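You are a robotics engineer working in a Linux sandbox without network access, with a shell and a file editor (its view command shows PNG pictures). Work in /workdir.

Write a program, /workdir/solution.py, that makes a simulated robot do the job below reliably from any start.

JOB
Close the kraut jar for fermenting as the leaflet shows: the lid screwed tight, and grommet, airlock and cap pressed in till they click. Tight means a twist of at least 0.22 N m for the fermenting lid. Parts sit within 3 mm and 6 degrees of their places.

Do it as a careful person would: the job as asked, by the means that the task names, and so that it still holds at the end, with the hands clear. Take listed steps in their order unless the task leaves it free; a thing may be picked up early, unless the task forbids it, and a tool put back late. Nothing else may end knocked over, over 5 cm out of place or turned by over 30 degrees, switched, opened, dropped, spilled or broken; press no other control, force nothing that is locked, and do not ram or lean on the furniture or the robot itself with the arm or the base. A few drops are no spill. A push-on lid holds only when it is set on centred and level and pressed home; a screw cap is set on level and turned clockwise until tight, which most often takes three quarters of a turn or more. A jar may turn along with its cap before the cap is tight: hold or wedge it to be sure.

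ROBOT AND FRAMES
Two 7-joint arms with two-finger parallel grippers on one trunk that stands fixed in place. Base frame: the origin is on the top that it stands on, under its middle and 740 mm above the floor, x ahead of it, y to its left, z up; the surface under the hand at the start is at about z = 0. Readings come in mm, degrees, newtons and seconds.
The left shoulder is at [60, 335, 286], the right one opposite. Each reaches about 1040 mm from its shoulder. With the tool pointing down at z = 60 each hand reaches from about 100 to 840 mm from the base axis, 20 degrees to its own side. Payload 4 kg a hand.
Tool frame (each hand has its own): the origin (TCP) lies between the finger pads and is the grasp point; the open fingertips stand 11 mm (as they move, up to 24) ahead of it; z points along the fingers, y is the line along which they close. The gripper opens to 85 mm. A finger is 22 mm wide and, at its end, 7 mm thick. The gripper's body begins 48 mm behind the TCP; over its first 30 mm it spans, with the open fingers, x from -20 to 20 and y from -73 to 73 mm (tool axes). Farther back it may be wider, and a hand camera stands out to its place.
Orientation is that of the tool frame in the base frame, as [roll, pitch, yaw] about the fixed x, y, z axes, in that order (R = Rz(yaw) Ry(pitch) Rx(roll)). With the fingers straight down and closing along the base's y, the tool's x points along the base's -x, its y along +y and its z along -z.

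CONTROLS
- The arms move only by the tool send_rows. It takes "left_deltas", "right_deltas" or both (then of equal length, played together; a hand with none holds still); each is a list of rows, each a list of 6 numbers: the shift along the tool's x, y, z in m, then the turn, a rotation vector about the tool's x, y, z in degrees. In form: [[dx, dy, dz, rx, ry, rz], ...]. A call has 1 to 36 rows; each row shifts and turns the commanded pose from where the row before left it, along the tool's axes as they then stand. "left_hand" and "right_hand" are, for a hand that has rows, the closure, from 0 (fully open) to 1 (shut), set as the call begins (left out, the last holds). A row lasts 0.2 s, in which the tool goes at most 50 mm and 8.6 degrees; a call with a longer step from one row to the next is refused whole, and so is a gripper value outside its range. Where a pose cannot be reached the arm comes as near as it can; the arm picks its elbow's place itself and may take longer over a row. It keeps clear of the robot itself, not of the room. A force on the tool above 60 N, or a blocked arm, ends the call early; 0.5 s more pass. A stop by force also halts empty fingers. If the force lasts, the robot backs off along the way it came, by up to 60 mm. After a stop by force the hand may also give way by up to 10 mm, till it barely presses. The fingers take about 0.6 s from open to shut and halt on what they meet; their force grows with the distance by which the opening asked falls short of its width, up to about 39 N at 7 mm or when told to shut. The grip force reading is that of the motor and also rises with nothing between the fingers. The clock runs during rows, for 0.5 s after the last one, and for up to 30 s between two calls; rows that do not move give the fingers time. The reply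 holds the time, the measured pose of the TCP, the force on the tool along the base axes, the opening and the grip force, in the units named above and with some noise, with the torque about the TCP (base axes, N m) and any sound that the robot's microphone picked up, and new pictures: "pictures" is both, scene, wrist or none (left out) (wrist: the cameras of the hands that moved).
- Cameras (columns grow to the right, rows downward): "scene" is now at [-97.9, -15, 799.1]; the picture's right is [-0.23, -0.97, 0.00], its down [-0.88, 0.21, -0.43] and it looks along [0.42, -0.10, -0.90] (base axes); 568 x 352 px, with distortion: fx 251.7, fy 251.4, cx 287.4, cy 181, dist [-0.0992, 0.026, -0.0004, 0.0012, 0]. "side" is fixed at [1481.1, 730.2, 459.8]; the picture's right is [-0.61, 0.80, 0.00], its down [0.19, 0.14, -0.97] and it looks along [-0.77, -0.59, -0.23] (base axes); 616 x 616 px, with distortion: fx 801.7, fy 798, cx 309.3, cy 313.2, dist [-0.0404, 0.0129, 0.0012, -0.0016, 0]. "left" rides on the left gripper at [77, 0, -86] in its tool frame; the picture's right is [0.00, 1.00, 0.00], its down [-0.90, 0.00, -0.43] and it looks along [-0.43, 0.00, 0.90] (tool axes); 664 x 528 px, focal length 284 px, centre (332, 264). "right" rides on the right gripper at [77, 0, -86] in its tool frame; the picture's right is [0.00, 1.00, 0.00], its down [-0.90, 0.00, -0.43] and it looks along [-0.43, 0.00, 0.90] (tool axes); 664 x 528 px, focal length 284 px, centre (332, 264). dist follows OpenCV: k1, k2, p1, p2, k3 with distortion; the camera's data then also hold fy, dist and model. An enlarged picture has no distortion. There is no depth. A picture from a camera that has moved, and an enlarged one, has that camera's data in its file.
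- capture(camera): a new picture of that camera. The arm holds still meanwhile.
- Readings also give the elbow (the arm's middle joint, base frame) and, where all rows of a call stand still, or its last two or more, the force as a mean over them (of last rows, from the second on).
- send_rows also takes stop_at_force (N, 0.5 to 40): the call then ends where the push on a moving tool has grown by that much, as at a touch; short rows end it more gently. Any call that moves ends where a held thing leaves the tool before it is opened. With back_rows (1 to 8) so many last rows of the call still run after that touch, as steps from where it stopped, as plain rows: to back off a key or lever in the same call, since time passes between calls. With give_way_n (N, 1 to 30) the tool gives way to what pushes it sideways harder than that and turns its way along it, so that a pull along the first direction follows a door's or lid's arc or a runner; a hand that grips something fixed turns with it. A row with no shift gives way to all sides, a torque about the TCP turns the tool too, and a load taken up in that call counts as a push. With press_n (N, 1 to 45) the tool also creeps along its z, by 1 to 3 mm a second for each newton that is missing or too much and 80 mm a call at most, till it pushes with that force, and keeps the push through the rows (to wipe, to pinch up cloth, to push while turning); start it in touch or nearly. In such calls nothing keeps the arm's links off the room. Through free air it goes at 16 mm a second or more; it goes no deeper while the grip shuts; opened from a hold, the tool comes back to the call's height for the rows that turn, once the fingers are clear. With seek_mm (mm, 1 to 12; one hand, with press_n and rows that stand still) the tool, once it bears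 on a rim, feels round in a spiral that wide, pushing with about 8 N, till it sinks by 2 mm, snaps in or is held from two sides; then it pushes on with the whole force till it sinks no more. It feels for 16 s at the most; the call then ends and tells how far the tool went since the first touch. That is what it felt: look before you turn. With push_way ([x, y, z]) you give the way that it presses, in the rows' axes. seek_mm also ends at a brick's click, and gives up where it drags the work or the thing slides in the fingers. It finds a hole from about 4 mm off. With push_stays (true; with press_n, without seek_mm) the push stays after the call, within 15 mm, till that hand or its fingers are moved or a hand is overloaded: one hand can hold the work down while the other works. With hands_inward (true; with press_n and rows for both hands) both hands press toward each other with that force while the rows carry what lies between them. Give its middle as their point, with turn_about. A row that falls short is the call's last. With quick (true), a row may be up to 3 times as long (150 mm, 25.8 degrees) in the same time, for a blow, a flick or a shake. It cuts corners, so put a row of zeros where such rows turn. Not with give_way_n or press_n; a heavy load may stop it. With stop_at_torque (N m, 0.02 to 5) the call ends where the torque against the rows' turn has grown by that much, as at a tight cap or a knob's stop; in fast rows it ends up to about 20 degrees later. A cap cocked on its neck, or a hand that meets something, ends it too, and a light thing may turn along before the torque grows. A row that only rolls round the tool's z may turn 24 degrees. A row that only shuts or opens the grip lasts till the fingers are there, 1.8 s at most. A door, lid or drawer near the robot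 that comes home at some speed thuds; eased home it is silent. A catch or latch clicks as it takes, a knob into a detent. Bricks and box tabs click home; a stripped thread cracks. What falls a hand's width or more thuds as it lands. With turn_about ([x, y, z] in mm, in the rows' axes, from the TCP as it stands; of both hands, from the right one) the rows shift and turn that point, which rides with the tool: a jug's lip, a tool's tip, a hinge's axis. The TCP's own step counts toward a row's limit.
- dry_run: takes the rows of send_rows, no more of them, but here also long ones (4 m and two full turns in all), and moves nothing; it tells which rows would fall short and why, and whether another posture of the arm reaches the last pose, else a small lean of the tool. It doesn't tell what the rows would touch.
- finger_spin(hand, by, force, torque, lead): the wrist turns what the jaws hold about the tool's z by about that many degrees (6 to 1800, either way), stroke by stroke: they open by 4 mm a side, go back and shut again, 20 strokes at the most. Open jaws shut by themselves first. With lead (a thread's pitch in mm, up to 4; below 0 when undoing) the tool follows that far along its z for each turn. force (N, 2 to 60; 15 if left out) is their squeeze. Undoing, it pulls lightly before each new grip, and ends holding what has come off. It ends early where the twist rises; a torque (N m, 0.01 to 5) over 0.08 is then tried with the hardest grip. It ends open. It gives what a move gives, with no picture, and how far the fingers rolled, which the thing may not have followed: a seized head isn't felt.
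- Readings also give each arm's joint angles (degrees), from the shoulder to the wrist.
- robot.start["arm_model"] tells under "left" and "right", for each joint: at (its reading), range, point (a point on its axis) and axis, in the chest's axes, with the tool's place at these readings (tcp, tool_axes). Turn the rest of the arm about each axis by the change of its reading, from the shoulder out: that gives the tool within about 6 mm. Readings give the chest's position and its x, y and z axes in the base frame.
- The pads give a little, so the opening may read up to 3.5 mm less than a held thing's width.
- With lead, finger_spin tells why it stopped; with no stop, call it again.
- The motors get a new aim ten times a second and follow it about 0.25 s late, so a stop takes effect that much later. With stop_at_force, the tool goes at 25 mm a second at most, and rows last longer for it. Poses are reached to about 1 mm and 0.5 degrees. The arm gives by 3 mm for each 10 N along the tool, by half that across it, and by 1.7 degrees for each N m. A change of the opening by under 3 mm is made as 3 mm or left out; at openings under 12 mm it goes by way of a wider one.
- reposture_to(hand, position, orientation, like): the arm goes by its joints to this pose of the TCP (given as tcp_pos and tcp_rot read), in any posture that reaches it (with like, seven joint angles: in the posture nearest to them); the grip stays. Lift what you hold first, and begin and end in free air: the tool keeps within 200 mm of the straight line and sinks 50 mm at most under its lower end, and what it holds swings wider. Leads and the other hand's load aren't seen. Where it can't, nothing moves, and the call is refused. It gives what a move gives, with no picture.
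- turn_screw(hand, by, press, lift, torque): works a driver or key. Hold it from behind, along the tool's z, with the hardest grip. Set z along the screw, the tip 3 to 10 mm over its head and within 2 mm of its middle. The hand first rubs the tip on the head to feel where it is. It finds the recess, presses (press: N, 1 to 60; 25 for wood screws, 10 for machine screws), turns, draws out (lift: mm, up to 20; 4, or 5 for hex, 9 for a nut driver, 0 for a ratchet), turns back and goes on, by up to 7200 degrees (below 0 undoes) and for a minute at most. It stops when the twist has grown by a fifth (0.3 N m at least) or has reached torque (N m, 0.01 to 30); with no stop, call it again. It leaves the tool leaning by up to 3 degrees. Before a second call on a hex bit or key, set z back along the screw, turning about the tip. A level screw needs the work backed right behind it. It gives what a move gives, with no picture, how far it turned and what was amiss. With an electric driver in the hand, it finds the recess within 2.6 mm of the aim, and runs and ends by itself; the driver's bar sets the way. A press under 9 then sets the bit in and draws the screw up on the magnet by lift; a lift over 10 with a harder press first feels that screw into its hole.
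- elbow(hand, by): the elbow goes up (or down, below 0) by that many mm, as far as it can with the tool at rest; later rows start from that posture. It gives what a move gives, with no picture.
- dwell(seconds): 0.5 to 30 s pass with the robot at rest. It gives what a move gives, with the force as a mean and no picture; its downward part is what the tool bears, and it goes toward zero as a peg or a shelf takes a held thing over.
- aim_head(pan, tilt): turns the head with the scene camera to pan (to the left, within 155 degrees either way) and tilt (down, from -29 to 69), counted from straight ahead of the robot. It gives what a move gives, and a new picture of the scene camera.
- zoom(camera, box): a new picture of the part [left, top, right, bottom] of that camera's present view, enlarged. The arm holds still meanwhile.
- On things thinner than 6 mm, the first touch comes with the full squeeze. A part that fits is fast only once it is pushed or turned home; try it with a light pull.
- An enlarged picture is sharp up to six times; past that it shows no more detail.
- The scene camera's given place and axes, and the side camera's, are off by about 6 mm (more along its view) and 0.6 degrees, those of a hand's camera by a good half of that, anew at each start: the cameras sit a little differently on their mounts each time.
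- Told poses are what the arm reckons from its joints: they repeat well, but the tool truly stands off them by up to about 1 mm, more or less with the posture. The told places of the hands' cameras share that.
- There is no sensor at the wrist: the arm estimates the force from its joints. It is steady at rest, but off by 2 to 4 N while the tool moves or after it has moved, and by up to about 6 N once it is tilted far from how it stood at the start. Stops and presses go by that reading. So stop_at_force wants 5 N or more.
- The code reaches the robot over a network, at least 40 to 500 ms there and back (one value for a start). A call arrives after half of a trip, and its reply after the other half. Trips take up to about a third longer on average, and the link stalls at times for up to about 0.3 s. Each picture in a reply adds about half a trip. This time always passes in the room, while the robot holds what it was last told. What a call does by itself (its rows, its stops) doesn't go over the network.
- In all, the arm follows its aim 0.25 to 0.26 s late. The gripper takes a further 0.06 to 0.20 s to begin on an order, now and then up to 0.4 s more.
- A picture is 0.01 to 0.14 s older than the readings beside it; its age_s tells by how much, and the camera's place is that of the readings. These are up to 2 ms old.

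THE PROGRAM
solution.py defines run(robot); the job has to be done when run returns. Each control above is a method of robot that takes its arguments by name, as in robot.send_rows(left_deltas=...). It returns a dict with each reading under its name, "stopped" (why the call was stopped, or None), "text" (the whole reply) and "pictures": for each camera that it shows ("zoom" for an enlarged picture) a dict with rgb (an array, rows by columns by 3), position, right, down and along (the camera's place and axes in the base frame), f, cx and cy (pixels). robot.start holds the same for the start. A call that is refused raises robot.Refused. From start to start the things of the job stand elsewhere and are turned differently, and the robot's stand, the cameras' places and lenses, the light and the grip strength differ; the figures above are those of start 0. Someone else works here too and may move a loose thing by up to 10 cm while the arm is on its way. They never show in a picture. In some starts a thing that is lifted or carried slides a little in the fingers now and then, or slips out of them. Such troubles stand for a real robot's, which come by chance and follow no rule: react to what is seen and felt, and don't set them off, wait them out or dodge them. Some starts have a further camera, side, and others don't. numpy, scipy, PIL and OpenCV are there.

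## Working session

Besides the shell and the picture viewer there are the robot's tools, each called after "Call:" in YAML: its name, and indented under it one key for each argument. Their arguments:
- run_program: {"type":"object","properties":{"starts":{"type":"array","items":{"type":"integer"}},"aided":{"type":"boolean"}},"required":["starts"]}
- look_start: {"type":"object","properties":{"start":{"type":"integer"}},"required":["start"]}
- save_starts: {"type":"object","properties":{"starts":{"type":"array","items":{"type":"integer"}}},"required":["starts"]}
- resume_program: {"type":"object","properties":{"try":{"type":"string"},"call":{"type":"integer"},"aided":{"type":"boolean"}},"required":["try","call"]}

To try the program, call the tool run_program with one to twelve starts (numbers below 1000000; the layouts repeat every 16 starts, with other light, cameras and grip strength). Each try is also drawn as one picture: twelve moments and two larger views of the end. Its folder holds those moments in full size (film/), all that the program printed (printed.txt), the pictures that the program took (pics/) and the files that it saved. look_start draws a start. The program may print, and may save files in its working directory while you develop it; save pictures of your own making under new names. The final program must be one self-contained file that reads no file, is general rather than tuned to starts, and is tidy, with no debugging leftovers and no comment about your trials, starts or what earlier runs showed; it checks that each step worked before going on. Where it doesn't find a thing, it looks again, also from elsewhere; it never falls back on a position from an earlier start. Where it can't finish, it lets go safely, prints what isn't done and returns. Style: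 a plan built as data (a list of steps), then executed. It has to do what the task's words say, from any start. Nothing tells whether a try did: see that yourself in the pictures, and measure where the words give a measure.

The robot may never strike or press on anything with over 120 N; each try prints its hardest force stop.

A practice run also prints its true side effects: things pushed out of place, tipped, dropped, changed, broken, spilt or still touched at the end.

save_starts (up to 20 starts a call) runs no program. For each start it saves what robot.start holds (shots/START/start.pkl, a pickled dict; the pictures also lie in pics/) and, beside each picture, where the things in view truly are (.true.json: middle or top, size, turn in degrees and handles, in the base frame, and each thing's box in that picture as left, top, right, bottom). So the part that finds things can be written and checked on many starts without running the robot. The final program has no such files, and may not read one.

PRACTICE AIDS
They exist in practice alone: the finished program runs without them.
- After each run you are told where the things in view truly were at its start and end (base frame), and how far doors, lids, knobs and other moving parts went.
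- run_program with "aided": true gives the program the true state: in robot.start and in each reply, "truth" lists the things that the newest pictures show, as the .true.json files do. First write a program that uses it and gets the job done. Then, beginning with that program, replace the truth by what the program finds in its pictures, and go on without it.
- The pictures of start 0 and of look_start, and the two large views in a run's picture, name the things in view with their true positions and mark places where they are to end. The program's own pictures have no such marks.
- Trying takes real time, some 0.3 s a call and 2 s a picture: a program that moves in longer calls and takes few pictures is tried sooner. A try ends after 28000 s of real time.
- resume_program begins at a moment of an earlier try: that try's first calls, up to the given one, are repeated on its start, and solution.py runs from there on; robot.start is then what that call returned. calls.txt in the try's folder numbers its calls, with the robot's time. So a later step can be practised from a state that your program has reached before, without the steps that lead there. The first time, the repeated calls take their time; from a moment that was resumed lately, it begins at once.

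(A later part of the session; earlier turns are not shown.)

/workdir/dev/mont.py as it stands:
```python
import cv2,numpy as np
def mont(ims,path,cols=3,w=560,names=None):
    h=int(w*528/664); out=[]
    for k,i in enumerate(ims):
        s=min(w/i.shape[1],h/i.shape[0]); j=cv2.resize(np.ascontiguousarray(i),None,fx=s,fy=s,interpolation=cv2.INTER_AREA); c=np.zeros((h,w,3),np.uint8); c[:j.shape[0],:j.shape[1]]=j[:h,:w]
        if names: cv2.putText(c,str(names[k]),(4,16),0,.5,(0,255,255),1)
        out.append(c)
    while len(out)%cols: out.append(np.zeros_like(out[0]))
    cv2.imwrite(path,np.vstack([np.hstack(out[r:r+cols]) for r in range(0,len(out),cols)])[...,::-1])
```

```bash
cd /workdir/dev; cat p7_crew.py
```

```text
# ----------------------------------------------------------------------------- getting about and looking

class Crew:
    """Both arms in their room: how they get about, and how they find and measure things."""

    def __init__(self, robot):
        self.link, self.refusal, self.head = Link(robot), robot.Refused, Mount()
        self.arms = [Arm(self.link, side) for side in ("right", "left")]
        self.room, self.active = Room(self.arms), self.arms[0]
        self.offsets = {arm: np.zeros(3) for arm in self.arms}

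    def follow_route(self, arm, tool, posture):
        barred = []
        while len(barred) < 4:
            cloud = hand_cloud(arm.gap, arm.part, arm.held)
            way = self.room.route(arm, arm.posture, posture, cloud, [arm.part], barred)
            if way is None:
                break
            try:
                for node in way:
                    start = arm.posture
                    hops = np.linspace(start, node, 2 + int(np.abs(node - start)[:6].max() / 60))[1:]
                    for hop, reached in zip(hops, arm.chain.place(hops)[2]):
                        arm.swing(tool if np.allclose(hop, posture) else reached, hop)
                return
            except self.refusal:
                barred.append((arm.posture, node))
        raise Setback(f"the {arm.side} arm has no clear way")

    def park(self, arm):
        tool, posture = self.room.parking(arm)
        if np.abs(arm.posture - posture).max() > 5:
            arm.back_out()
            self.follow_route(arm, tool, posture)

    def travel(self, reach):
        """Bring an arm to a hover pose. Only one arm is out at a time."""
        if reach.arm is not self.active:
            self.park(self.active)
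        self.active = reach.arm
        self.follow_route(reach.arm, reach.hover, reach.posture)

    def lookout(self, arm, place, yaw):
        tool = Pose(place, hand_axes(yaw))
        return self.room.reach(arm, tool, tool, hand_cloud(85), self.room.solids(arm), least=20)

    def tour(self, place, count, arms=None):
        """Take an arm to up to count lookouts over a place, each turned well away from the others."""
        inward = unit((self.room.where[JAR].p - place) * [1, 1, 0])
        for shift in (0 * UP, UP * 60, inward * 80 + UP * 40, inward * 160 + UP * 80, inward * 260 + UP * 100):
            left = [reach for arm in arms or self.arms for yaw in YAWS[::2] if (reach := self.lookout(arm, place + shift, yaw))]
            if left:
                break
        while left and count:
            reach = min(left, key=lambda r: r.cost + 0.1 * np.abs(r.posture - r.arm.posture).sum())
            left.remove(reach)
            if self.room.route(reach.arm, reach.arm.posture, reach.posture, hand_cloud(85)):
                self.travel(reach)
                yield reach.arm
                left = [r for r in left if r.arm is reach.arm and angle_between(r.tool.R[:, 0], reach.tool.R[:, 0]) > 85]
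                count -= 1

    def look_from_head(self, pan):
        return View(self.link.call("aim_head", pan=pan, tilt=58)["pictures"]["scene"], self.head)

    def round_the_jar(self, arm, height, turns):
        """Take an arm over the jar, with its camera at these turns from the arm's own direction."""
        jar = self.room.where[JAR].p
        for extra in turns:
            reach = self.lookout(arm, jar + UP * height, bearing(jar - arm.chain.shoulder) + extra)
            if reach is not None:
                self.travel(reach)
                yield

    def survey(self):
        """Find the jar, the leaflet and the parts, and learn how each hand's camera sits."""
        room = self.room
        for arm in self.arms:
            arm.swing(*room.parking(arm))
            arm.look()
        overviews, wide, close = [], [], {arm: [] for arm in self.arms}
        for pan in (0, -40, 40):
            overviews.append(self.look_from_head(pan))
            jar = jar_place(overviews[-1:])
            if jar is not None:
                break
        else:
            jar = jar_place([arm.last_view for arm in self.arms])
        if jar is None:
            raise Stuck("the jar is not to be seen")
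        room.note(JAR, Pose(jar))
        for arm in self.arms:
            wide += [arm.look() for _ in self.round_the_jar(arm, 380, (-135, -45, 45, 135))]
        room.note(JAR, Pose(jar_place(wide + overviews)))
        leaflet = find_leaflet(overviews + wide, room.where[JAR].p)
        leaflet = leaflet or find_leaflet([self.look_from_head(pan) for pan in (-40, 40)] + wide, room.where[JAR].p)
        if leaflet is not None:
            room.note(LEAFLET, leaflet)
        for arm in self.arms[::-1]:
            for _ in self.round_the_jar(arm, 220, (135, 15, -105) if arm is self.arms[1] else (-105, 15, 135)):
                wide.append(arm.look())
                close[arm].append(arm.look_closely(room.where[JAR].p + UP * 100, 80))
        self.take_stock(wide, close)

    def take_stock(self, wide, close):
        room, groups = self.room, {}
        for thing in ON_TABLE:
            found = [s for view in wide for s in sightings(view, thing, thing.tilts[:1], self.accounted(view, thing))]
            group = agreed(found, thing.shape)
            if len(group) >= 3:
                groups[thing] = group
                room.where[thing] = max(group, key=lambda s: s.score).pose
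        jars = {}
        for arm in self.arms:
            calibrate(arm.mount, [(thing.shape, group) for thing, group in groups.items() if thing.tilts[0] == 0])
            jars[arm] = fit_jar(close[arm], room.where[JAR].p)
        room.note(JAR, Pose(np.mean([jar.p for jar in jars.values()], 0), jars[self.arms[0]].R))
        self.offsets = {arm: jar.p - room.where[JAR].p for arm, jar in jars.items()}
        for thing, group in groups.items():
            room.note(thing, best_fit(thing, group)[1])

    def accounted(self, view, thing):
        """The mask of what other things, whose places are known, cover in a picture."""
        mask = np.zeros(view.rgb.shape[:2], np.uint8)
        for other, pose in self.room.where.items():
            if other is not thing:
                mask |= cv2.dilate(view.cover(other.shape, pose).astype(np.uint8), np.ones((5, 5) if other is LEAFLET else (1, 1)))
        return mask > 0

    def search(self, thing, near):
        """Look for a thing on the table from one lookout after another, the nearest first."""
        room = self.room
        room.where.pop(thing, None)
        self.active.open_to(85)
        grid = np.mgrid[150:800:210, -330:331:220, 0:1].reshape(3, -1).T.astype(float)
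        grid = grid[room.beyond_known(grid) < 120]
        for place in [near * [1, 1, 0], *sorted(grid, key=lambda place: np.linalg.norm(place - near))]:
            views = [arm.look() for arm in self.tour(place + UP * 290, 3)]
            found = [s for view in views for s in sightings(view, thing, thing.tilts, self.accounted(view, thing))]
            for _ in range(2):
                group = agreed(found, thing.shape)
                if group:
                    middle = group[0].pose.carry(thing.shape.middle)
                    if self.make_sure(thing, middle):
                        return
                    found = [s for s in found if np.linalg.norm(s.pose.carry(thing.shape.middle) - middle) > 22]
        raise Stuck(f"the {thing.name} is not to be found")

    def make_sure(self, thing, middle):
        """Look at a place from close by and from several sides, and note the thing if it rests there."""
        views = [arm.look_closely(middle, thing.shape.radius + 40) for arm in self.tour(middle + UP * 130, 3)]
        found = [s for view in views
                 for s in sightings(view, thing, thing.tilts, self.accounted(view, thing), near=middle, within=40)]
        if found:
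            score, pose = best_fit(thing, found)
            if score > 0.55:
                self.room.note(thing, pose)
        return thing in self.room.where

    def known(self, arm, thing):
        """A thing's pose as this arm reckons it."""
        return self.room.where[thing].shifted(self.offsets[arm])

    def learn(self, arm, thing, pose):
        self.room.where[thing] = pose.shifted(-self.offsets[arm])

    def screens(self, arm, thing):
        """The things that may hide parts of a thing from this arm's camera."""
        place = self.room.where[thing].p
        near = [other for other, pose in self.room.where.items()
                if other not in (thing, LEAFLET, arm.part) and np.linalg.norm((pose.p - place)[:2]) < 130]
        in_hand = [(arm.part.shape, arm.pose @ arm.held)] if arm.part else []
        return [(other.shape, self.known(arm, other)) for other in near] + in_hand

    def measure(self, arm, thing):
        """Measure a thing anew from where the arm stands; tell how well the picture bears it out."""
        shape, pose, screens = thing.shape, self.known(arm, thing), self.screens(arm, thing)
        view = arm.look_closely(pose.carry(shape.middle), max(shape.radius, shape.height / 2) + 22)
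        if pose.p[2] > 60:
            pose = fit_raised([view], shape, pose, screens, play=0.3)
        else:
            pose = settle([view], shape, pose, 8, screens)
        score = match(view, thing, pose, screens)
        if score > 0.45:
            self.learn(arm, thing, pose)
        return score

    def measure_in_hand(self, arm):
        shape = arm.part.shape
        view = arm.look_closely((arm.pose @ arm.held).carry(shape.middle), max(shape.radius, shape.height / 2) + 18)
        score, held = fit_in_hand(view, arm.part, arm.held)
        if score > 0.5:
            arm.held = held
        return score

    def inspect(self, part, ledges):
        """Measure a part on the jar from two sides; tell how well the pictures bear it out. If it is not
        where it was put, it may stand aside on one of the ledges (heights)."""
        arm, shape = self.active, part.shape
        pose, screens = self.known(arm, part), self.screens(arm, part)
        arm.open_to(85)
        top = max(135, pose.p[2] + shape.height)
        views = [arm.look_closely(pose.carry(shape.middle), max(shape.radius, shape.height / 2) + 22)
                 for _ in self.tour(vec(*pose.p[:2], top + 60), 2, [arm])]
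        if not views:
            raise Setback(f"the {arm.side} hand does not get over the jar")
        fits = []
        for start, reach in [(pose, 5)] + [(Pose(vec(*pose.p[:2], z)), reach) for z in ledges for reach in (10, 28)]:
            fit = fit_raised(views, shape, start, screens, reach=reach)
            fits.append((np.mean([match(view, part, fit, screens) for view in views]), fit))
            if fits[-1][0] > 0.68:
                break
        score, pose = max(fits, key=lambda fit: fit[0])
        self.learn(arm, part, pose)
        return score
```

```bash
cd /workdir/dev; cat p8_job.py; cat trace.py
```

```text
# ----------------------------------------------------------------------------- the job

@dataclass(frozen=True)
class Step:
    """One picture of the leaflet: a part goes onto another. The heights are those of the part's underside."""

    part: Thing
    onto: Thing
    mouth: float              # the top of all that is already on the jar
    rests: float              # where the part comes to rest by itself
    home: float               # where it has to end
    fasten: Callable = None   # what brings it from the one to the other
    tips_above: float = 0.0   # the fingertips stay above this, and the part drops the rest of the way
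    press_gap: float = 0.0    # the opening with which the fingertips press on its top
    clicks: bool = False
    play: float = 4.0         # how far off the axis it may end
    stray: float = 4.0        # farther off than this, it is taken up and put on again


class Job(Crew):
    """Carries out steps: each round it does whatever the state of the part calls for."""

    ROUNDS = 30
    ATTEMPTS = 4

    def __init__(self, robot):
        super().__init__(robot)
        self.last_seen, self.misses, self.attempts, self.checked, self.fast = {}, 0, 0, False, False

    def carry_out(self, step):
        self.link.clicks, self.attempts, self.checked, self.fast = 0, 0, False, False
        for _ in range(self.ROUNDS):
            try:
                if self.advance(step):
                    return True
            except (Setback, self.refusal) as setback:
                print(f"{step.part.name}: {setback}")
                self.withdraw(step.part)
        return False

    def advance(self, step):
        part, room = step.part, self.room
        if self.active.part is part:
            self.deliver(self.active, step)
        elif part not in room.where:
            self.search(part, self.last_seen.get(part, room.where[JAR].p))
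        elif part not in room.stack:
            self.take(step)
        elif not self.checked:
            self.check_seat(step)
        elif self.is_home(step):
            return True
        elif self.attempts == self.ATTEMPTS:
            raise Stuck(f"the {part.name} does not go home")
        else:
            self.attempts, self.checked = self.attempts + 1, False
            step.fasten(self, step)
        return False

    def withdraw(self, part):
        """After a setback: bring the hand back into free air, and mark where a lost part left it."""
        arm = self.active
        try:
            if arm.part is None and part not in self.room.where:
                self.last_seen.setdefault(part, arm.pose.p)
            if arm.part is None and arm.way_out is not None:
                arm.open_to(max(arm.gap, part.grip.width) + 6)
            arm.back_out()
        except (Setback, self.refusal) as setback:
            print(f"{part.name}: {setback}")

    # ---- taking

    @staticmethod
    def ready_to_put(part, held, allowance=0.0):
        """Whether a part that is held like this can go onto the jar."""
        return angle_between(held.z, -UP) < (92 if part is CUP else 18) + allowance

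    def lowest(self, step, held):
        """How low the part's underside is carried."""
        tips = held.local([(x, 0, tip_reach(step.part.grip.width)) for x in (-11, 11)])[:, 2].min()
        return max(step.home - 3, step.tips_above - tips)

    def way_to_jar(self, step, arm, start, held):
        lowest = self.lowest(step, held)
        goal = Pose(vec(*self.known(arm, JAR).p[:2], lowest))
        return way_to_put(self.room, arm, start, step.part, held, goal, step.mouth + 45 - lowest)

    def way_to_table(self, part, arm, start, held, tilt):
        for drop, place in product((0, 6), free_places(self.room, arm, part)[:36:12]):
            reach = way_to_put(self.room, arm, start, part, held, part.shape.resting(place, tilt).shifted(UP * drop), 70)
            if reach is not None:
                return reach
        return None

    def plan_take(self, step):
        """A grasp from which the part can go straight onto the jar, or else to a better place on the table."""
        part, room = step.part, self.room
        pose = room.where[part]
        slight, steep = ((0, 20, -20, 40, -40) if part is CUP else (0, 15, -15)), (0, 15, -15, 30, -30, 45, -45, 58, -58)
        options = [(slight, 18, None), (steep, 18, part.tilts[0]), (slight, 8, None), (steep, 8, part.tilts[0]), (steep, 12, 90)]
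        for leans, slack, tilt in options:
            reaches = [(reach, reach.tool.inverse() @ pose) for reach in ways_to_take(room, part, leans, slack)]
            if tilt is None:
                reaches = [(reach, held) for reach, held in reaches if self.ready_to_put(part, held)]
            else:
                reaches = [(reach, held) for reach, held in reaches if abs(angle_between(held.z, -UP) - tilt) < 62]
            for reach, held in reaches[:6]:
                arm, start = reach.arm, reach.posture
                if room.route(arm, arm.posture, start, hand_cloud(reach.opening)) and (
                        self.way_to_jar(step, arm, start, held) if tilt is None
                        else self.way_to_table(part, arm, start, held, tilt)):
                    return reach
        self.last_seen[part] = room.where.pop(part).p
        raise Setback(f"there is no way to take the {part.name}")

    def take(self, step):
        part, room = step.part, self.room
        planned, reach = room.where[part], self.plan_take(step)
        arm = reach.arm
        self.travel(reach)
        arm.open_to(reach.opening)
        if self.measure(arm, part) <= 0.45:
            self.last_seen[part] = room.where.pop(part).p
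            raise Setback("it is no longer where it was")
        pose = self.known(arm, part)
        change = room.where[part].carry(part.shape.middle) - planned.carry(part.shape.middle)
        if np.linalg.norm(change) > 6 or angle_between(pose.z, planned.z) > 8:
            return
        arm.way_out = pose @ planned.inverse() @ reach.hover
        arm.move(arm.way_out)
        if arm.move(pose @ planned.inverse() @ reach.tool, pace=5, stop_at_force=8):
            arm.back_out()
            self.check_neighbours(arm, part)
            raise Setback("the fingers met something on the way down")
        arm.grip(part, pose)
        del room.where[part]
        self.misses = 0
        self.last_seen.pop(part, None)
        arm.back_out()

    def check_neighbours(self, arm, part):
        place = self.room.where[part].p
        near = [thing for thing in ON_TABLE if thing in self.room.where and thing not in self.room.stack
                and np.linalg.norm(self.room.where[thing].p - place) < 190]
        for thing in [thing for thing in near if self.measure(arm, thing) <= 0.45]:
            self.search(thing, self.room.where[thing].p)

    # ---- putting

    @staticmethod
    def upright_at(arm, place):
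        """The tool pose, near the present one, that holds the part upright with its underside at a place."""
        R = turn_onto(arm.aim.R @ arm.held.z, UP) @ arm.aim.R
        return Pose(place - R @ arm.held.p, R)

    def deliver(self, arm, step):
        part = step.part
        ready = self.misses < 2 and self.ready_to_put(part, arm.held, 8)
        reach = ready and self.way_to_jar(step, arm, arm.posture, arm.held)
        if not reach:
            return self.set_down(arm)
        self.travel(reach)
        arm.way_out = reach.hover
        for clear in (25, 8):
            self.measure_in_hand(arm)
            if not self.ready_to_put(part, arm.held, 8):
                return arm.back_out()
            over = self.upright_at(arm, vec(*self.known(arm, step.onto).p[:2], step.mouth + 25))
            if clear == 25:
                if over.z[2] < -0.8:
                    arm.move(over.shifted(-60 * unit(over.R[:, 0] * [1, 1, 0])))
                else:
                    arm.move(over)
                if step.onto is not JAR:
                    self.measure(arm, step.onto)
                arm.move(self.upright_at(arm, vec(*self.known(arm, step.onto).p[:2], step.mouth + 22)))
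        self.insert(arm, step, self.known(arm, step.onto).p[:2])

    def insert(self, arm, step, axis):
        """Lower the held part along the axis till it rests, push it on its way, and let go."""
        part = step.part
        arm.way_out = self.upright_at(arm, vec(*axis, step.mouth + 45))
        arm.move(self.upright_at(arm, vec(*axis, step.mouth + 8)), pace=5, stop_at_force=8)
        lowest = self.lowest(step, arm.held)
        touched = arm.move(self.upright_at(arm, vec(*axis, lowest)), pace=2, stop_at_force=6)
        for _ in range(3):
            if touched and step.clicks and (arm.pose @ arm.held).p[2] > step.rests + 2:
                arm.press(9, splay=0)
        if touched and (arm.pose @ arm.held).p[2] > max(lowest, step.rests) + 4:
            self.misses += 1
            raise Setback("it stands on a rim")
        arm.let_go()
        self.learn(arm, part, Pose(vec(*axis, step.rests)))
        self.room.stack.append(part)
        self.checked, self.fast = False, False
        arm.back_out()

    def set_down(self, arm):
        """Put the held part on a free place of the table, as near to upright as the hand can turn it."""
        part, shape = arm.part, arm.part.shape
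        self.measure_in_hand(arm)
        for tilt in part.tilts:
            reach = self.way_to_table(part, arm, arm.posture, arm.held, tilt)
            if reach is not None:
                break
        else:
            raise Setback(f"there is no place for the {part.name}")
        goal = reach.tool @ arm.held
        self.travel(reach)
        self.measure_in_hand(arm)
        R = turn_onto(reach.tool.R @ arm.held.z, goal.z) @ reach.tool.R
        tool = Pose(goal.p - R @ arm.held.p, R)
        arm.way_out = tool.shifted(UP * 70)
        arm.move(arm.way_out)
        if not arm.move(tool.shifted(UP * 12), pace=5, stop_at_force=8):
            arm.move(tool.shifted(-UP * 3), pace=2, stop_at_force=6)
        arm.let_go()
        self.learn(arm, part, shape.resting(goal.carry(shape.middle), tilt, bearing(goal.z)))
        arm.back_out()

    # ---- checking and making fast

    def misfit(self, step):
        """How far a part on the jar is off the axis, how much it leans, and how high it stands above its home."""
        pose = self.room.where[step.part]
        aside = np.linalg.norm((pose.carry(step.part.shape.middle) - self.room.where[step.onto].p)[:2])
        return aside, angle_between(pose.z, UP), pose.p[2] - step.home

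    def check_seat(self, step):
        """Look at a part on the jar. If it is not there or not on its way home, it has to be fetched again."""
        part = step.part
        score = self.inspect(part, (step.home, step.mouth))
        aside, lean, high = self.misfit(step)
        self.checked = True
        if score < 0.45:
            self.room.stack.remove(part)
            self.last_seen[part] = self.room.where.pop(part).p
            raise Setback("it is not on the jar")
        if not self.is_home(step) and (step.fasten is None or aside > step.stray or lean > 14):
            self.room.stack.remove(part)
            raise Setback(f"it sits {aside:.1f} mm off the middle, {lean:.0f} degrees askew and {high:.1f} mm high")

    def is_home(self, step):
        aside, lean, high = self.misfit(step)
        loose = step.rests == step.home
        held = self.link.clicks > 0 if step.clicks else self.fast or loose
        return held and aside < step.play + 0.4 * self.attempts and lean < 4.5 and abs(high) < (6 if loose else 2.5)

    def hover_over(self, thing, tips, gap, dislike=lambda reach: 0):
        """Bring the hand upright over a thing's axis; gives the pose in which its tips are at that height."""
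        arm = self.active
        place = vec(*self.known(arm, thing).p[:2], tips + tip_reach(gap))
        cloud, solids = hand_cloud(gap), self.room.solids(arm, self.room.stack)
        reaches = [self.room.reach(arm, Pose(place, hand_axes(yaw)), Pose(place + UP * 45, hand_axes(yaw)), cloud, solids)
                   for yaw in YAWS]
        reach = min(filter(None, reaches), default=None,
                    key=lambda r: r.cost + 0.1 * np.abs(r.posture - arm.posture).sum() + dislike(r))
        if reach is None:
            raise Setback(f"the {arm.side} hand does not get over the jar")
        self.travel(reach)
        arm.way_out = reach.hover
        return reach.tool

    def centre(self, step):
        """Shut the fingers over the jar's axis on the top of the stem, which draws the plate and its load there."""
        arm, room = self.active, self.room
        off = (room.where[PLATE].p - room.where[JAR].p) * [1, 1, 0]
        tool = self.hover_over(JAR, step.home + 33, 12, lambda reach: 300 * abs(unit(off) @ reach.tool.R[:, 0]))
        opening = 20 + 2 * np.linalg.norm(off)
        arm.open_to(opening)
        if arm.move(tool, pace=5, stop_at_force=8):
            raise Setback("the fingers met something on the way down")
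        arm.open_to(10)
        arm.open_to(opening)
        for thing in room.stack[1:]:
            room.where[thing] = room.where[thing].shifted(-off)
        arm.back_out()

    def press_home(self, step):
        """Press on the part's top with the fingertips, harder step by step. A held part would be levered on."""
        arm, part = self.active, step.part
        top = step.home + part.shape.height
        tool = self.hover_over(part, top, step.press_gap)
        arm.open_to(step.press_gap)
        if not arm.move(tool.shifted(UP * (step.rests - step.home + 8)), pace=5, stop_at_force=8):
            arm.move(tool.shifted(-UP * 2), pace=2, stop_at_force=8)
        for force in range(9, 46, 4 if step.clicks else 12):
            arm.press(force)
            if step.clicks and self.link.clicks > 0:
                break
        high = arm.pose.p[2] - tip_reach(arm.gap) - top
        self.room.where[part].p[2], self.fast = step.home + max(high, 0), high < 2.5
        for lighter in (0.6 * force, 6):
            arm.press(lighter)
        arm.back_out()

    def screw_tight(self, step):
        """Take the lid by its knob and turn it clockwise till the twist is well over what is asked."""
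        arm, part = self.active, step.part
        knob = self.room.where[part].p[2] + part.grip.level - part.grip.bite
        tool = self.hover_over(part, knob + 1, part.grip.width, lambda reach: abs(reach.posture[6]))
        arm.open_to(part.grip.width + 14)
        if arm.move(tool, pace=5, stop_at_force=8):
            raise Setback("the fingers met something on the way down")
        for _ in range(3):
            reply = self.link.call("finger_spin", hand=arm.side, by=720, force=30, torque=0.45, lead=4)
            if reply["stopped"]:
                break
        arm.aim = arm.pose
        self.fast = "rose to the torque" in str(reply["stopped"])
        if self.fast:
            self.room.where[part].p[2] = step.home
        arm.way_out = arm.aim.shifted(UP * 50)
        arm.open_to(part.grip.width + 14)
        arm.back_out()

    def clear_hands(self):
        """Put down what is still held, and take both arms away from the work."""
        for arm in sorted(self.arms, key=lambda arm: arm is not self.active):
            for action in ([self.set_down] if arm.part else []) + [self.park]:
                try:
                    action(arm)
                except (Setback, self.refusal) as setback:
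                    print(setback)


SEAT_PLATE = Step(PLATE, JAR, mouth=135, rests=85, home=85, fasten=Job.centre, play=1.2, stray=12)
PLAN = [
    SEAT_PLATE,
    Step(WEIGHT, PLATE, mouth=135, rests=89, home=89, tips_above=131, play=14),
    SEAT_PLATE,  # the weight may shift the plate as it lands
    Step(SEAL, JAR, mouth=135, rests=132.5, home=126, fasten=Job.press_home, press_gap=67),
    Step(LID, SEAL, mouth=138, rests=128, home=122, fasten=Job.screw_tight),
    Step(GROMMET, LID, mouth=160, rests=151, home=150, fasten=Job.press_home, tips_above=160.5, clicks=True),
    Step(CUP, GROMMET, mouth=170, rests=151.5, home=150, fasten=Job.press_home, press_gap=25, clicks=True),
    Step(BELL, CUP, mouth=220, rests=185, home=185, tips_above=222),
    Step(CAP, CUP, mouth=220, rests=211.5, home=210.5, fasten=Job.press_home, clicks=True),
]


def run(robot):
    job, left = Job(robot), list(PLAN)
    try:
        job.survey()
        while left and job.carry_out(left[0]):
            print(f"the {left.pop(0).part.name} is in place")
    except (Setback, Stuck, robot.Refused) as trouble:
        print(trouble)
    job.clear_hands()
    print("not done: " + ", ".join(step.part.name for step in left) if left else "the jar is closed")


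# ===== DEV TRACE =====
import pickle as _pk, time as _tm, traceback as _tb
np.set_printoptions(precision=1, suppress=True, linewidth=200)
_run = run; _CAP = 650; _PICS = 45
import builtins as _b
_TXT = []
def print(*a, **k):
    _TXT.append(' '.join(map(str, a)))
    if not _TXT[-1].startswith('  ') and 'is in place' not in _TXT[-1] or _ECHO: _b.print(*a, **k)
_ECHO = False
class _Rec:
    def __init__(s, robot):
        s.r, s.Refused, s.start, s.log, s.t = robot, robot.Refused, robot.start, [], 0
        s.log.append(('start', {}, s.pack(robot.start)))
    def pack(s, r):
        r = dict(r)
        r['pictures'] = {k: dict(p, rgb=None) for k, p in (r.get('pictures') or {}).items()}
        return r
    def __getattr__(s, name):
        def f(**k):
            if len(s.log) > _CAP or (name == 'capture' and sum(l[0] == 'capture' for l in s.log) > _PICS): raise RuntimeError('dev cap')
            try: r = getattr(s.r, name)(**k)
            except s.Refused as e:
                s.log.append((name, k, str(e))); print('   REFUSED', name, e); raise
            s.log.append((name, k, s.pack(r))); s.t = r.get('t', s.t)
            h = k.get('hand') or ('left' if 'left_deltas' in k else 'right')
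            if r.get('stopped') or r.get('heard') or 'press_n' in k or name == 'finger_spin':
                print('     #%d %s %s%s' % (len(s.log) - 1, name, 'press %s ' % k['press_n'] if 'press_n' in k else '', r[h + '_tcp_pos']), 'F', r[h + '_wrist_force'], 'gap', r[h + '_finger_gap'], r.get('heard') or '', r.get('fingers rolled') or '', str(r.get('stopped') or '')[:90])
            return r
        return f
_R = [None]
def _pp(p): return '%s tilt %.1f' % (p.p, angle_between(p.z, UP))
def _wrap(cls, name, after):
    f = getattr(cls, name)
    def g(self, *a, **k):
        r = f(self, *a, **k); after(self, r, *a, **k); return r
    setattr(cls, name, g)
def _say(*a): print('  #%d t%.0f' % (len(_R[0].log) - 1, _R[0].t), *a)
def _stock(s, r, *a):
    for th, p in s.room.where.items(): _say('stock', th.name, p.carry(th.shape.middle), round(bearing(p.z if abs(p.z[2]) < .9 else p.R[:, 0])))
    _say('offsets', [(a.side, s.offsets[a], a.mount.error) for a in s.arms])
_wrap(Crew, 'take_stock', _stock)
_m = Crew.measure
def _measure(s, arm, th):
    old = s.known(arm, th); r = _m(s, arm, th); _say('measure', arm.side, th.name, '%.2f' % r, _pp(s.known(arm, th)), 'change', s.known(arm, th).p - old.p); return r
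Crew.measure = _measure
_h = Crew.measure_in_hand
def _hand(s, arm):
    old = arm.held; r = _h(s, arm); _say('in hand', arm.part.name, '%.2f' % r, 'slid', arm.held.p - old.p, 'tipped', old.step_to(arm.held)[3:], 'gap', arm.gap); return r
Crew.measure_in_hand = _hand
_wrap(Crew, 'inspect', lambda s, r, part, *a: _say('inspect', part.name, '%.2f' % r, _pp(s.known(s.active, part)), 'from jar', (s.room.where[part].p - s.room.where[JAR].p)[:2]))
_wrap(Crew, 'make_sure', lambda s, r, th, m: _say('make sure', th.name, m, r and _pp(s.room.where[th])))
_wrap(Job, 'plan_take', lambda s, r, st: _say('plan', st.part.name, r.arm.side, 'cost %.0f lean %.0f open %.0f' % (r.cost, angle_between(r.tool.z, -UP), r.opening), r.posture.round()))
_wrap(Job, 'set_down', lambda s, r, arm: _say('set down'))
_wrap(Arm, 'grip', lambda s, r, part, pose: _say('grip', part.name, s.gap, s.reading('grip_force'), s.pose.p, s.held.p))
def run(robot):
    global _ECHO; _ECHO = type(robot).__name__ == 'Fake'
    rec = _R[0] = _Rec(robot); t0 = _tm.process_time()
    try: _run(rec)
    except Exception: _tb.print_exc(file=__import__('sys').stdout)
    finally:
        if type(robot).__name__ != 'Fake': _pk.dump(rec.log, open('rec.pkl', 'wb')); open('trace.txt', 'w').write('\n'.join(_TXT))
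        print('calls', len(rec.log), 'robot t', rec.t, 'cpu %.0f' % (_tm.process_time() - t0), 'heard', [(i, l[2]['heard']) for i, l in enumerate(rec.log) if isinstance(l[2], dict) and l[2].get('heard')])
```

```bash
cd /workdir; ls runs | tail -30; ls runs/029_start7; cat dev/replay.py dev/calls.py dev/gaps.py dev/hdr.py dev/t7.py
```

```text
012_start7
013_start7
014_start7
015_start7
016_start0
016_start1
016_start2
016_start7
017_start0
018_start0
019_start1
020_start1
021_start0
022_start0
023_start0
024_start0
025_start0
026_start0
027_start0
028_start0
029_start10
029_start3
029_start4
029_start5
029_start6
029_start7
029_start8
029_start9
030_start4
031_start4
calls.txt
film
film.png
pics
printed.txt
rec.pkl
solution.py
trace.txt
"""replay.py RUN [last_call] : rerun the run's own solution.py on its recorded replies; saves measurement records to /tmp/meas_RUN.pkl-like overlays"""
import sys,pickle,glob,cv2,numpy as np
run_dir=glob.glob('/workdir/runs/%s*'%sys.argv[1])[0]
src=open(run_dir+'/solution.py').read()
exec(src); exec(open('/workdir/dev/draw.py').read()); exec(open('/workdir/dev/mont.py').read())
LOG=pickle.load(open(run_dir+'/rec.pkl','rb')); LAST=int(sys.argv[2]) if len(sys.argv)>2 else len(LOG); FIRST=int(sys.argv[3]) if len(sys.argv)>3 else 0
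FILES=[f for f in sorted(glob.glob(run_dir+'/pics/*.png'),key=lambda f:int(f.split('/')[-1].split('_')[0])) if '/000_' not in f]
def unpack(r,first=False):
    return dict(r,pictures={k:dict(p,rgb=cv2.imread(run_dir+'/pics/000_%s.png'%k if first else FILES.pop(0))[...,::-1].copy()) for k,p in r['pictures'].items()})
class End(BaseException): pass
class Fake:
    replay=True
    class Refused(Exception): pass
    def __init__(s): s.start=unpack(LOG[0][2],True); s.i=0
    def __getattr__(s,name):
        def f(**k):
            s.i+=1
            if s.i>=min(LAST+1,len(LOG)): raise End
            n,_,r=LOG[s.i]
            if n!=name: print('DIVERGED',s.i,n,name); raise End
            if isinstance(r,str): raise s.Refused(r)
            return unpack(r)
        return f
F=Fake(); SHOTS={}; _match=match
def match(view,thing,pose,screens=()):
    r=_match(view,thing,pose,screens)
    if view.f>400 and F.i>=FIRST: SHOTS[id(view)]=(F.i,view,thing,pose,screens,r)
    return r
try: run(F)
except End: pass
S=list(SHOTS.values())
for k in range(0,len(S),12):
    mont([overlay(v,[(t.shape,p)],sc) for i,v,t,p,sc,r in S[k:k+12]],'/tmp/r%d.png'%(k//12),4,480,['#%d %s %.2f sup %.2f'%(i,t.name,r,edge_support(v,t.shape,p,sc)) for i,v,t,p,sc,r in S[k:k+12]])
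print(len(S),'overlays')
import sys,pickle,glob,numpy as np
from scipy.spatial.transform import Rotation as Ro
np.set_printoptions(precision=2,suppress=True,linewidth=200)
L=pickle.load(open(glob.glob('/workdir/runs/%s*'%sys.argv[1])[0]+'/rec.pkl','rb'))
for i in range(int(sys.argv[2]),int(sys.argv[3])+1):
    n,k,r=L[i]
    if isinstance(r,str) or n in('zoom','capture'): print(i,n,r if isinstance(r,str) else ''); continue
    h=k.get('hand') or ('left' if 'left_deltas' in k or k.get('camera')=='left' else 'right')
    R=Ro.from_euler('xyz',r[h+'_tcp_rot'],degrees=True).as_matrix(); rows=k.get(h+'_deltas')
    print(i,n[:5],h[0],r['t'],r[h+'_tcp_pos'],'x',R[:,0],'z',R[:,2],'F',r[h+'_wrist_force'],'T',r[h+'_ft_torque'],'gap',r[h+'_finger_gap'],rows and len(rows),{a:b for a,b in k.items() if a in('press_n','stop_at_force',h+'_hand')},r.get('heard') or '',str(r.get('stopped') or '')[:60])
import sys,pickle,glob,numpy as np
L=pickle.load(open(glob.glob('/workdir/runs/%s*'%sys.argv[1])[0]+'/rec.pkl','rb'))
o=[]
for i in range(int(sys.argv[2]),int(sys.argv[3])+1):
    n,k,r=L[i]
    if isinstance(r,str): continue
    h=k.get('hand') or ('left' if 'left_deltas' in k or k.get('camera')=='left' else 'right')
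    if n=='zoom': continue
    o.append('%d:%s z%.0f g%.1f f%.1f%s'%(i,n[:3],r[h+'_tcp_pos'][2],r[h+'_finger_gap'],r[h+'_grip_force'],' ask%.0f'%(85-85*k[h+'_hand']) if h+'_hand' in k else ''))
print(' | '.join(o))
exec('\n'.join(open(f'/workdir/dev/{f}.py').read() for f in 'p0_head p1_geom p2_shapes p2b_parts p3_view p4_find p5_arm p6_room draw mont util'.split()))
SHAPES={t.name:t.shape for t in ON_TABLE+(JAR,)}
exec(open('/workdir/dev/hdr.py').read())
class Fake:
    def __init__(s,n): s.start=pickle.load(open(f'/workdir/shots/{n}/start.pkl','rb'))
HOME=dict(plate=85,weight=116,seal=126,lid=122,grommet=150,cup=150,bell=200,cap=210.5)
def setq(arm,q): arm.link.readings[arm.side+'_joint angles']=q
for s in map(int,sys.argv[1:]):
    link=Link(Fake(s)); arms=[Arm(link,h) for h in('right','left')]; room=Room(arms); T=truth(s)
    for th in ON_TABLE+(JAR,):
        t=T[th.name]; room.note(th,th.shape.resting(np.array(t['centre']),th.tilts[0],t['yaw']-114.6*(th is CUP)))
    if 'leaflet' in T: t=T['leaflet']; room.note(LEAFLET,Pose([*t['centre'][:2],0],turn([0,0,t['yaw']]))@Pose((0,-95,0)))
    for a in arms: setq(a,room.parking(a)[1])
    print('==',s)
    J=room.where[JAR].p
    for th in (PLATE,WEIGHT,SEAL,LID,GROMMET,CUP,BELL,CAP):
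        t0=time.time(); pose=room.where[th]; best=None
        for slack,leans,direct in ((18,(0,15,-15) if th is not CUP else (0,20,-20,40,-40),1),(18,(30,-30,45,-45),0),(8,(0,15,-15),1),(8,(30,-30,45,-45),0)):
            W=ways_to_take(room,th,leans,slack)
            if th is CUP and direct: W=[w for w in W if (w.tool.inverse()@pose).z[2]<.1]
            for k,w in enumerate(W[:6]):
                held=w.tool.inverse()@pose
                if not room.route(w.arm,w.arm.posture,w.posture,hand_cloud(w.opening)): continue
                goal=Pose(J+UP*HOME[th.name]) if direct else th.shape.resting(free_places(room,w.arm,th)[0],th.tilts[0])
                p=way_to_put(room,w.arm,w.posture,th,held,goal,60)
                if p: best=w,p; break
            if best: break
        room.where[th]=Pose(J+UP*dict(HOME,weight=89,bell=185)[th.name]); room.stack.append(th)
        if not best: print('  ',th.name,'NO WAY'); continue
        a=w.arm; ln=angle_between(-UP,w.tool.z)
        if w.cost>22 or p.cost>15 or not direct or th is CUP or ln>1 or k: print('   %-8s %-5s #%d slack %d take %.0f lean %.0f put %.0f'%(th.name,a.side,k,slack,w.cost,ln,p.cost),'%.1fs'%(time.time()-t0),'' if direct else goal.p,p.posture.round() if th is CUP else '')
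```

```bash
cd /workdir; cat runs/029_start5/trace.txt | head -30; echo ------; grep -v "^     #" runs/029_start4/trace.txt | cut -c1-200 | sed -n 1,110p
```

```text
     #1 reposture_to [437.6, -273.1, 293.9] F [1.7, -1.4, 0.1] gap 85.3   stopped (right hand): the arm was blocked (upper arm on something outside); the commanded 
the right arm was stopped (right hand): the arm was blocked (upper arm on something outside); the commanded pose is now the measured one
     #2 reposture_to [425.9, -274.4, 295.2] F [1.6, -0.6, -2.2] gap 85.3   stopped (right hand): the arm was blocked (upper arm on something outside); the commanded 
the right arm was stopped (right hand): the arm was blocked (upper arm on something outside); the commanded pose is now the measured one
not done: plate, weight, plate, seal, lid, grommet, cup, bell, cap------
  #41 t117 stock jar [438.4 -59.9  42.5] 0
  #41 t117 stock leaflet [ 656.5 -279.4  132.5] -179
  #41 t117 stock lid [ 801.5 -110.5   19. ] 0
  #41 t117 stock seal [ 629.1 -181.3    5.8] 0
  #41 t117 stock cap [153.5  -1.    6.5] 0
  #41 t117 stock bell [428.4 138.2  16. ] 0
  #41 t117 stock plate [539.6 108.6  20. ] 0
  #41 t117 stock cup [ 383.1 -179.8   19. ] -135
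  #41 t117 stock grommet [321.8 -17.1  10. ] 0
  #41 t117 stock block [ 278.1 -108.2   12. ] -1
  #41 t117 stock weight [623.3  28.1  13. ] 0
  #41 t117 offsets [('right', array([-0.5, -0.1,  0. ]), array([-0. , -2.6, -1.9, -0.2, -0.2,  0.4])), ('left', array([0.5, 0.1, 0. ]), array([ 0.1,  1. , -2.1, -0. ,  0.1,  0.5]))]
  #41 t117 plan plate left cost 4 lean 0 open 30 [25. 39.  0. 84. -0. 56.  5.]
  #45 t160 measure left plate 0.90 [538.2 110.6   0. ] tilt 0.0 change [-1.9  1.9  0. ]
plate: the fingers shut to 0 mm and not on the plate
  #50 t168 plan plate left cost 2 lean 0 open 30 [25. 39.  0. 85. -0. 56.  5.]
  #53 t170 measure left plate 0.00 [538.2 110.6   0. ] tilt 0.0 change [0. 0. 0.]
plate: it is no longer where it was
  #66 t203 make sure plate [478.7  73.4  20. ] [479.3  72.9   0. ] tilt 0.0
  #66 t203 plan plate right cost 4 lean 0 open 30 [44. 46. -0. 71. -0. 63.  1.]
  #70 t214 measure right plate 0.78 [478.1  72.5   0. ] tilt 0.0 change [-0.7 -0.4  0. ]
  #73 t220 grip plate 11.9 46.1 [478.4  72.9  43.1] [-0.6 -0.1 43.1]
  #77 t225 in hand plate 0.77 slid [ 0.3 -0.5  2.5] tipped [-0.2 -0.1  0.1] gap 11.6
  #80 t228 in hand plate 0.78 slid [0.3 0.2 0.2] tipped [ 0.   0.4 -0. ] gap 11.6
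  #89 t246 inspect plate 0.79 [438.  -59.7  84.9] tilt 0.2 from jar [0.1 0.3]
the plate is in place
  #89 t246 plan weight left cost 4 lean 0 open 60 [28. 54. -0. 55. -0. 71.  2.]
  #94 t258 measure left weight 0.97 [622.6  31.1   0. ] tilt 0.0 change [-1.2  3.   0. ]
  #97 t265 grip weight 42.4 45.6 [622.6  31.1  36.7] [ 0.1  0.  36.7]
  #101 t269 in hand weight 0.97 slid [-0.7 -1.2  1.1] tipped [-0.2  0.   0. ] gap 42.4
  #103 t270 measure left plate 0.89 [438.5 -59.3  84.4] tilt 0.2 change [-0.5  0.3 -0.4]
  #105 t271 in hand weight 0.98 slid [ 0.1 -0.1  0.1] tipped [-0.   0.1  0. ] gap 42.4
  #114 t286 inspect weight 0.78 [434.9 -63.7  88.8] tilt 0.2 from jar [-4.1 -3.8]
the weight is in place
  #119 t294 inspect plate 0.84 [434.6 -63.2  84.1] tilt 0.2 from jar [-4.3 -3.4]
  #130 t311 inspect plate 0.85 [439.3 -58.6  84.2] tilt 0.1 from jar [0.3 1.3]
the plate is in place
  #130 t311 plan seal right cost 2 lean 0 open 29 [18. 48. -0. 70. -0. 62. -3.]
  #134 t321 measure right seal 0.83 [ 629.5 -178.7    0. ] tilt 0.0 change [1.  2.7 0. ]
  #137 t327 grip seal 10.8 46.2 [ 620.2 -144.6   27.6] [ 0.2 35.6 27.6]
  #141 t332 in hand seal 0.85 slid [-1.  -0.5  0.5] tipped [ 2.2 -0.8  0.4] gap 10.8
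  #144 t334 in hand seal 0.88 slid [ 0.  -0.2 -0.3] tipped [0. 0. 0.] gap 10.8
  #153 t348 inspect seal 0.79 [438.  -59.4 133.3] tilt 1.0 from jar [0.1 0.6]
  #169 t372 inspect seal 0.78 [438.5 -59.7 126.4] tilt 1.2 from jar [0.6 0.2]
the seal is in place
  #169 t372 plan lid right cost 19 lean 15 open 64 [17. 60. -0. 43.  1. 62. -2.]
  #172 t377 measure right lid 0.91 [ 801.7 -106.4    0. ] tilt 0.0 change [0.6 4.2 0. ]
  #175 t383 grip lid 45.6 45.4 [ 800.2 -106.7   46.4] [-10.5   0.1  45.2]
  #179 t389 in hand lid 0.79 slid [-0.2 -0.5  1. ] tipped [-0.  -0.   0.2] gap 45.6
  #181 t390 measure right seal 0.79 [438.8 -60.1 125.8] tilt 1.2 change [ 0.3 -0.4 -0.6]
  #183 t392 in hand lid 0.84 slid [ 1.  -0.2 -0.5] tipped [0.1 0.2 0.1] gap 45.6
  #192 t406 inspect lid 0.80 [438.4 -60.6 127.6] tilt 0.1 from jar [ 0.5 -0.6]
  #203 t474 inspect lid 0.80 [437.7 -59.8 121.6] tilt 0.2 from jar [-0.2  0.2]
the lid is in place
  #203 t474 plan grommet right cost 18 lean 0 open 46 [ 50.  27.  -0. 110.  -0.  43. -20.]
  #207 t478 measure right grommet 0.86 [320.  -17.6   0. ] tilt 0.0 change [-1.3 -0.5  0. ]
  #210 t485 grip grommet 24.3 5.7 [319.8 -17.6  35.9] [ 0.1  0.  35.9]
  #214 t490 in hand grommet 0.81 slid [-1.2 -0.7  1.3] tipped [ 0.3  0.1 -0. ] gap 24.3
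  #216 t491 measure right lid 0.95 [437.7 -60.2 121. ] tilt 0.1 change [ 0.  -0.4 -0.6]
  #218 t492 in hand grommet 0.79 slid [ 0.   0.1 -0.1] tipped [ 0.2  0.2 -0. ] gap 24.3
  #229 t510 inspect grommet 0.87 [438.4 -59.6 151.2] tilt 0.7 from jar [0.4 0.3]
  #245 t535 inspect grommet 0.86 [438.1 -59.5 149.6] tilt 0.8 from jar [0.2 0.4]
the grommet is in place
  #245 t535 plan cup right cost 23 lean 0 open 56 [  24.   22.   -0.  121.    0.   37. -159.]
  #249 t547 measure right cup 0.94 [ 408.5 -155.5   19. ] tilt 90.0 change [ 1.  -0.3  0. ]
  #252 t553 grip cup 38.3 45.8 [ 375.2 -189.1   30.5] [-47.3   0.2  11.6]
   REFUSED reposture_to it found no way there; nothing moved
   REFUSED reposture_to it found no way there; nothing moved
   REFUSED reposture_to it found no way there; nothing moved
   REFUSED reposture_to it found no way there; nothing moved
cup: the right arm has no clear way
   REFUSED reposture_to it found no way there; nothing moved
   REFUSED reposture_to it found no way there; nothing moved
   REFUSED reposture_to it found no way there; nothing moved
   REFUSED reposture_to it found no way there; nothing moved
cup: the right arm has no clear way
   REFUSED reposture_to it found no way there; nothing moved
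   REFUSED reposture_to it found no way there; nothing moved
   REFUSED reposture_to it found no way there; nothing moved
   REFUSED reposture_to it found no way there; nothing moved
cup: the right arm has no clear way
   REFUSED reposture_to it found no way there; nothing moved
   REFUSED reposture_to it found no way there; nothing moved
   REFUSED reposture_to it found no way there; nothing moved
   REFUSED reposture_to it found no way there; nothing moved
cup: the right arm has no clear way
   REFUSED reposture_to it found no way there; nothing moved
   REFUSED reposture_to it found no way there; nothing moved
   REFUSED reposture_to it found no way there; nothing moved
   REFUSED reposture_to it found no way there; nothing moved
cup: the right arm has no clear way
   REFUSED reposture_to it found no way there; nothing moved
   REFUSED reposture_to it found no way there; nothing moved
   REFUSED reposture_to it found no way there; nothing moved
   REFUSED reposture_to it found no way there; nothing moved
cup: the right arm has no clear way
   REFUSED reposture_to it found no way there; nothing moved
   REFUSED reposture_to it found no way there; nothing moved
   REFUSED reposture_to it found no way there; nothing moved
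   REFUSED reposture_to it found no way there; nothing moved
cup: the right arm has no clear way
   REFUSED reposture_to it found no way there; nothing moved
   REFUSED reposture_to it found no way there; nothing moved
   REFUSED reposture_to it found no way there; nothing moved
   REFUSED reposture_to it found no way there; nothing moved
cup: the right arm has no clear way
   REFUSED reposture_to it found no way there; nothing moved
   REFUSED reposture_to it found no way there; nothing moved
   REFUSED reposture_to it found no way there; nothing moved
   REFUSED reposture_to it found no way there; nothing moved
```

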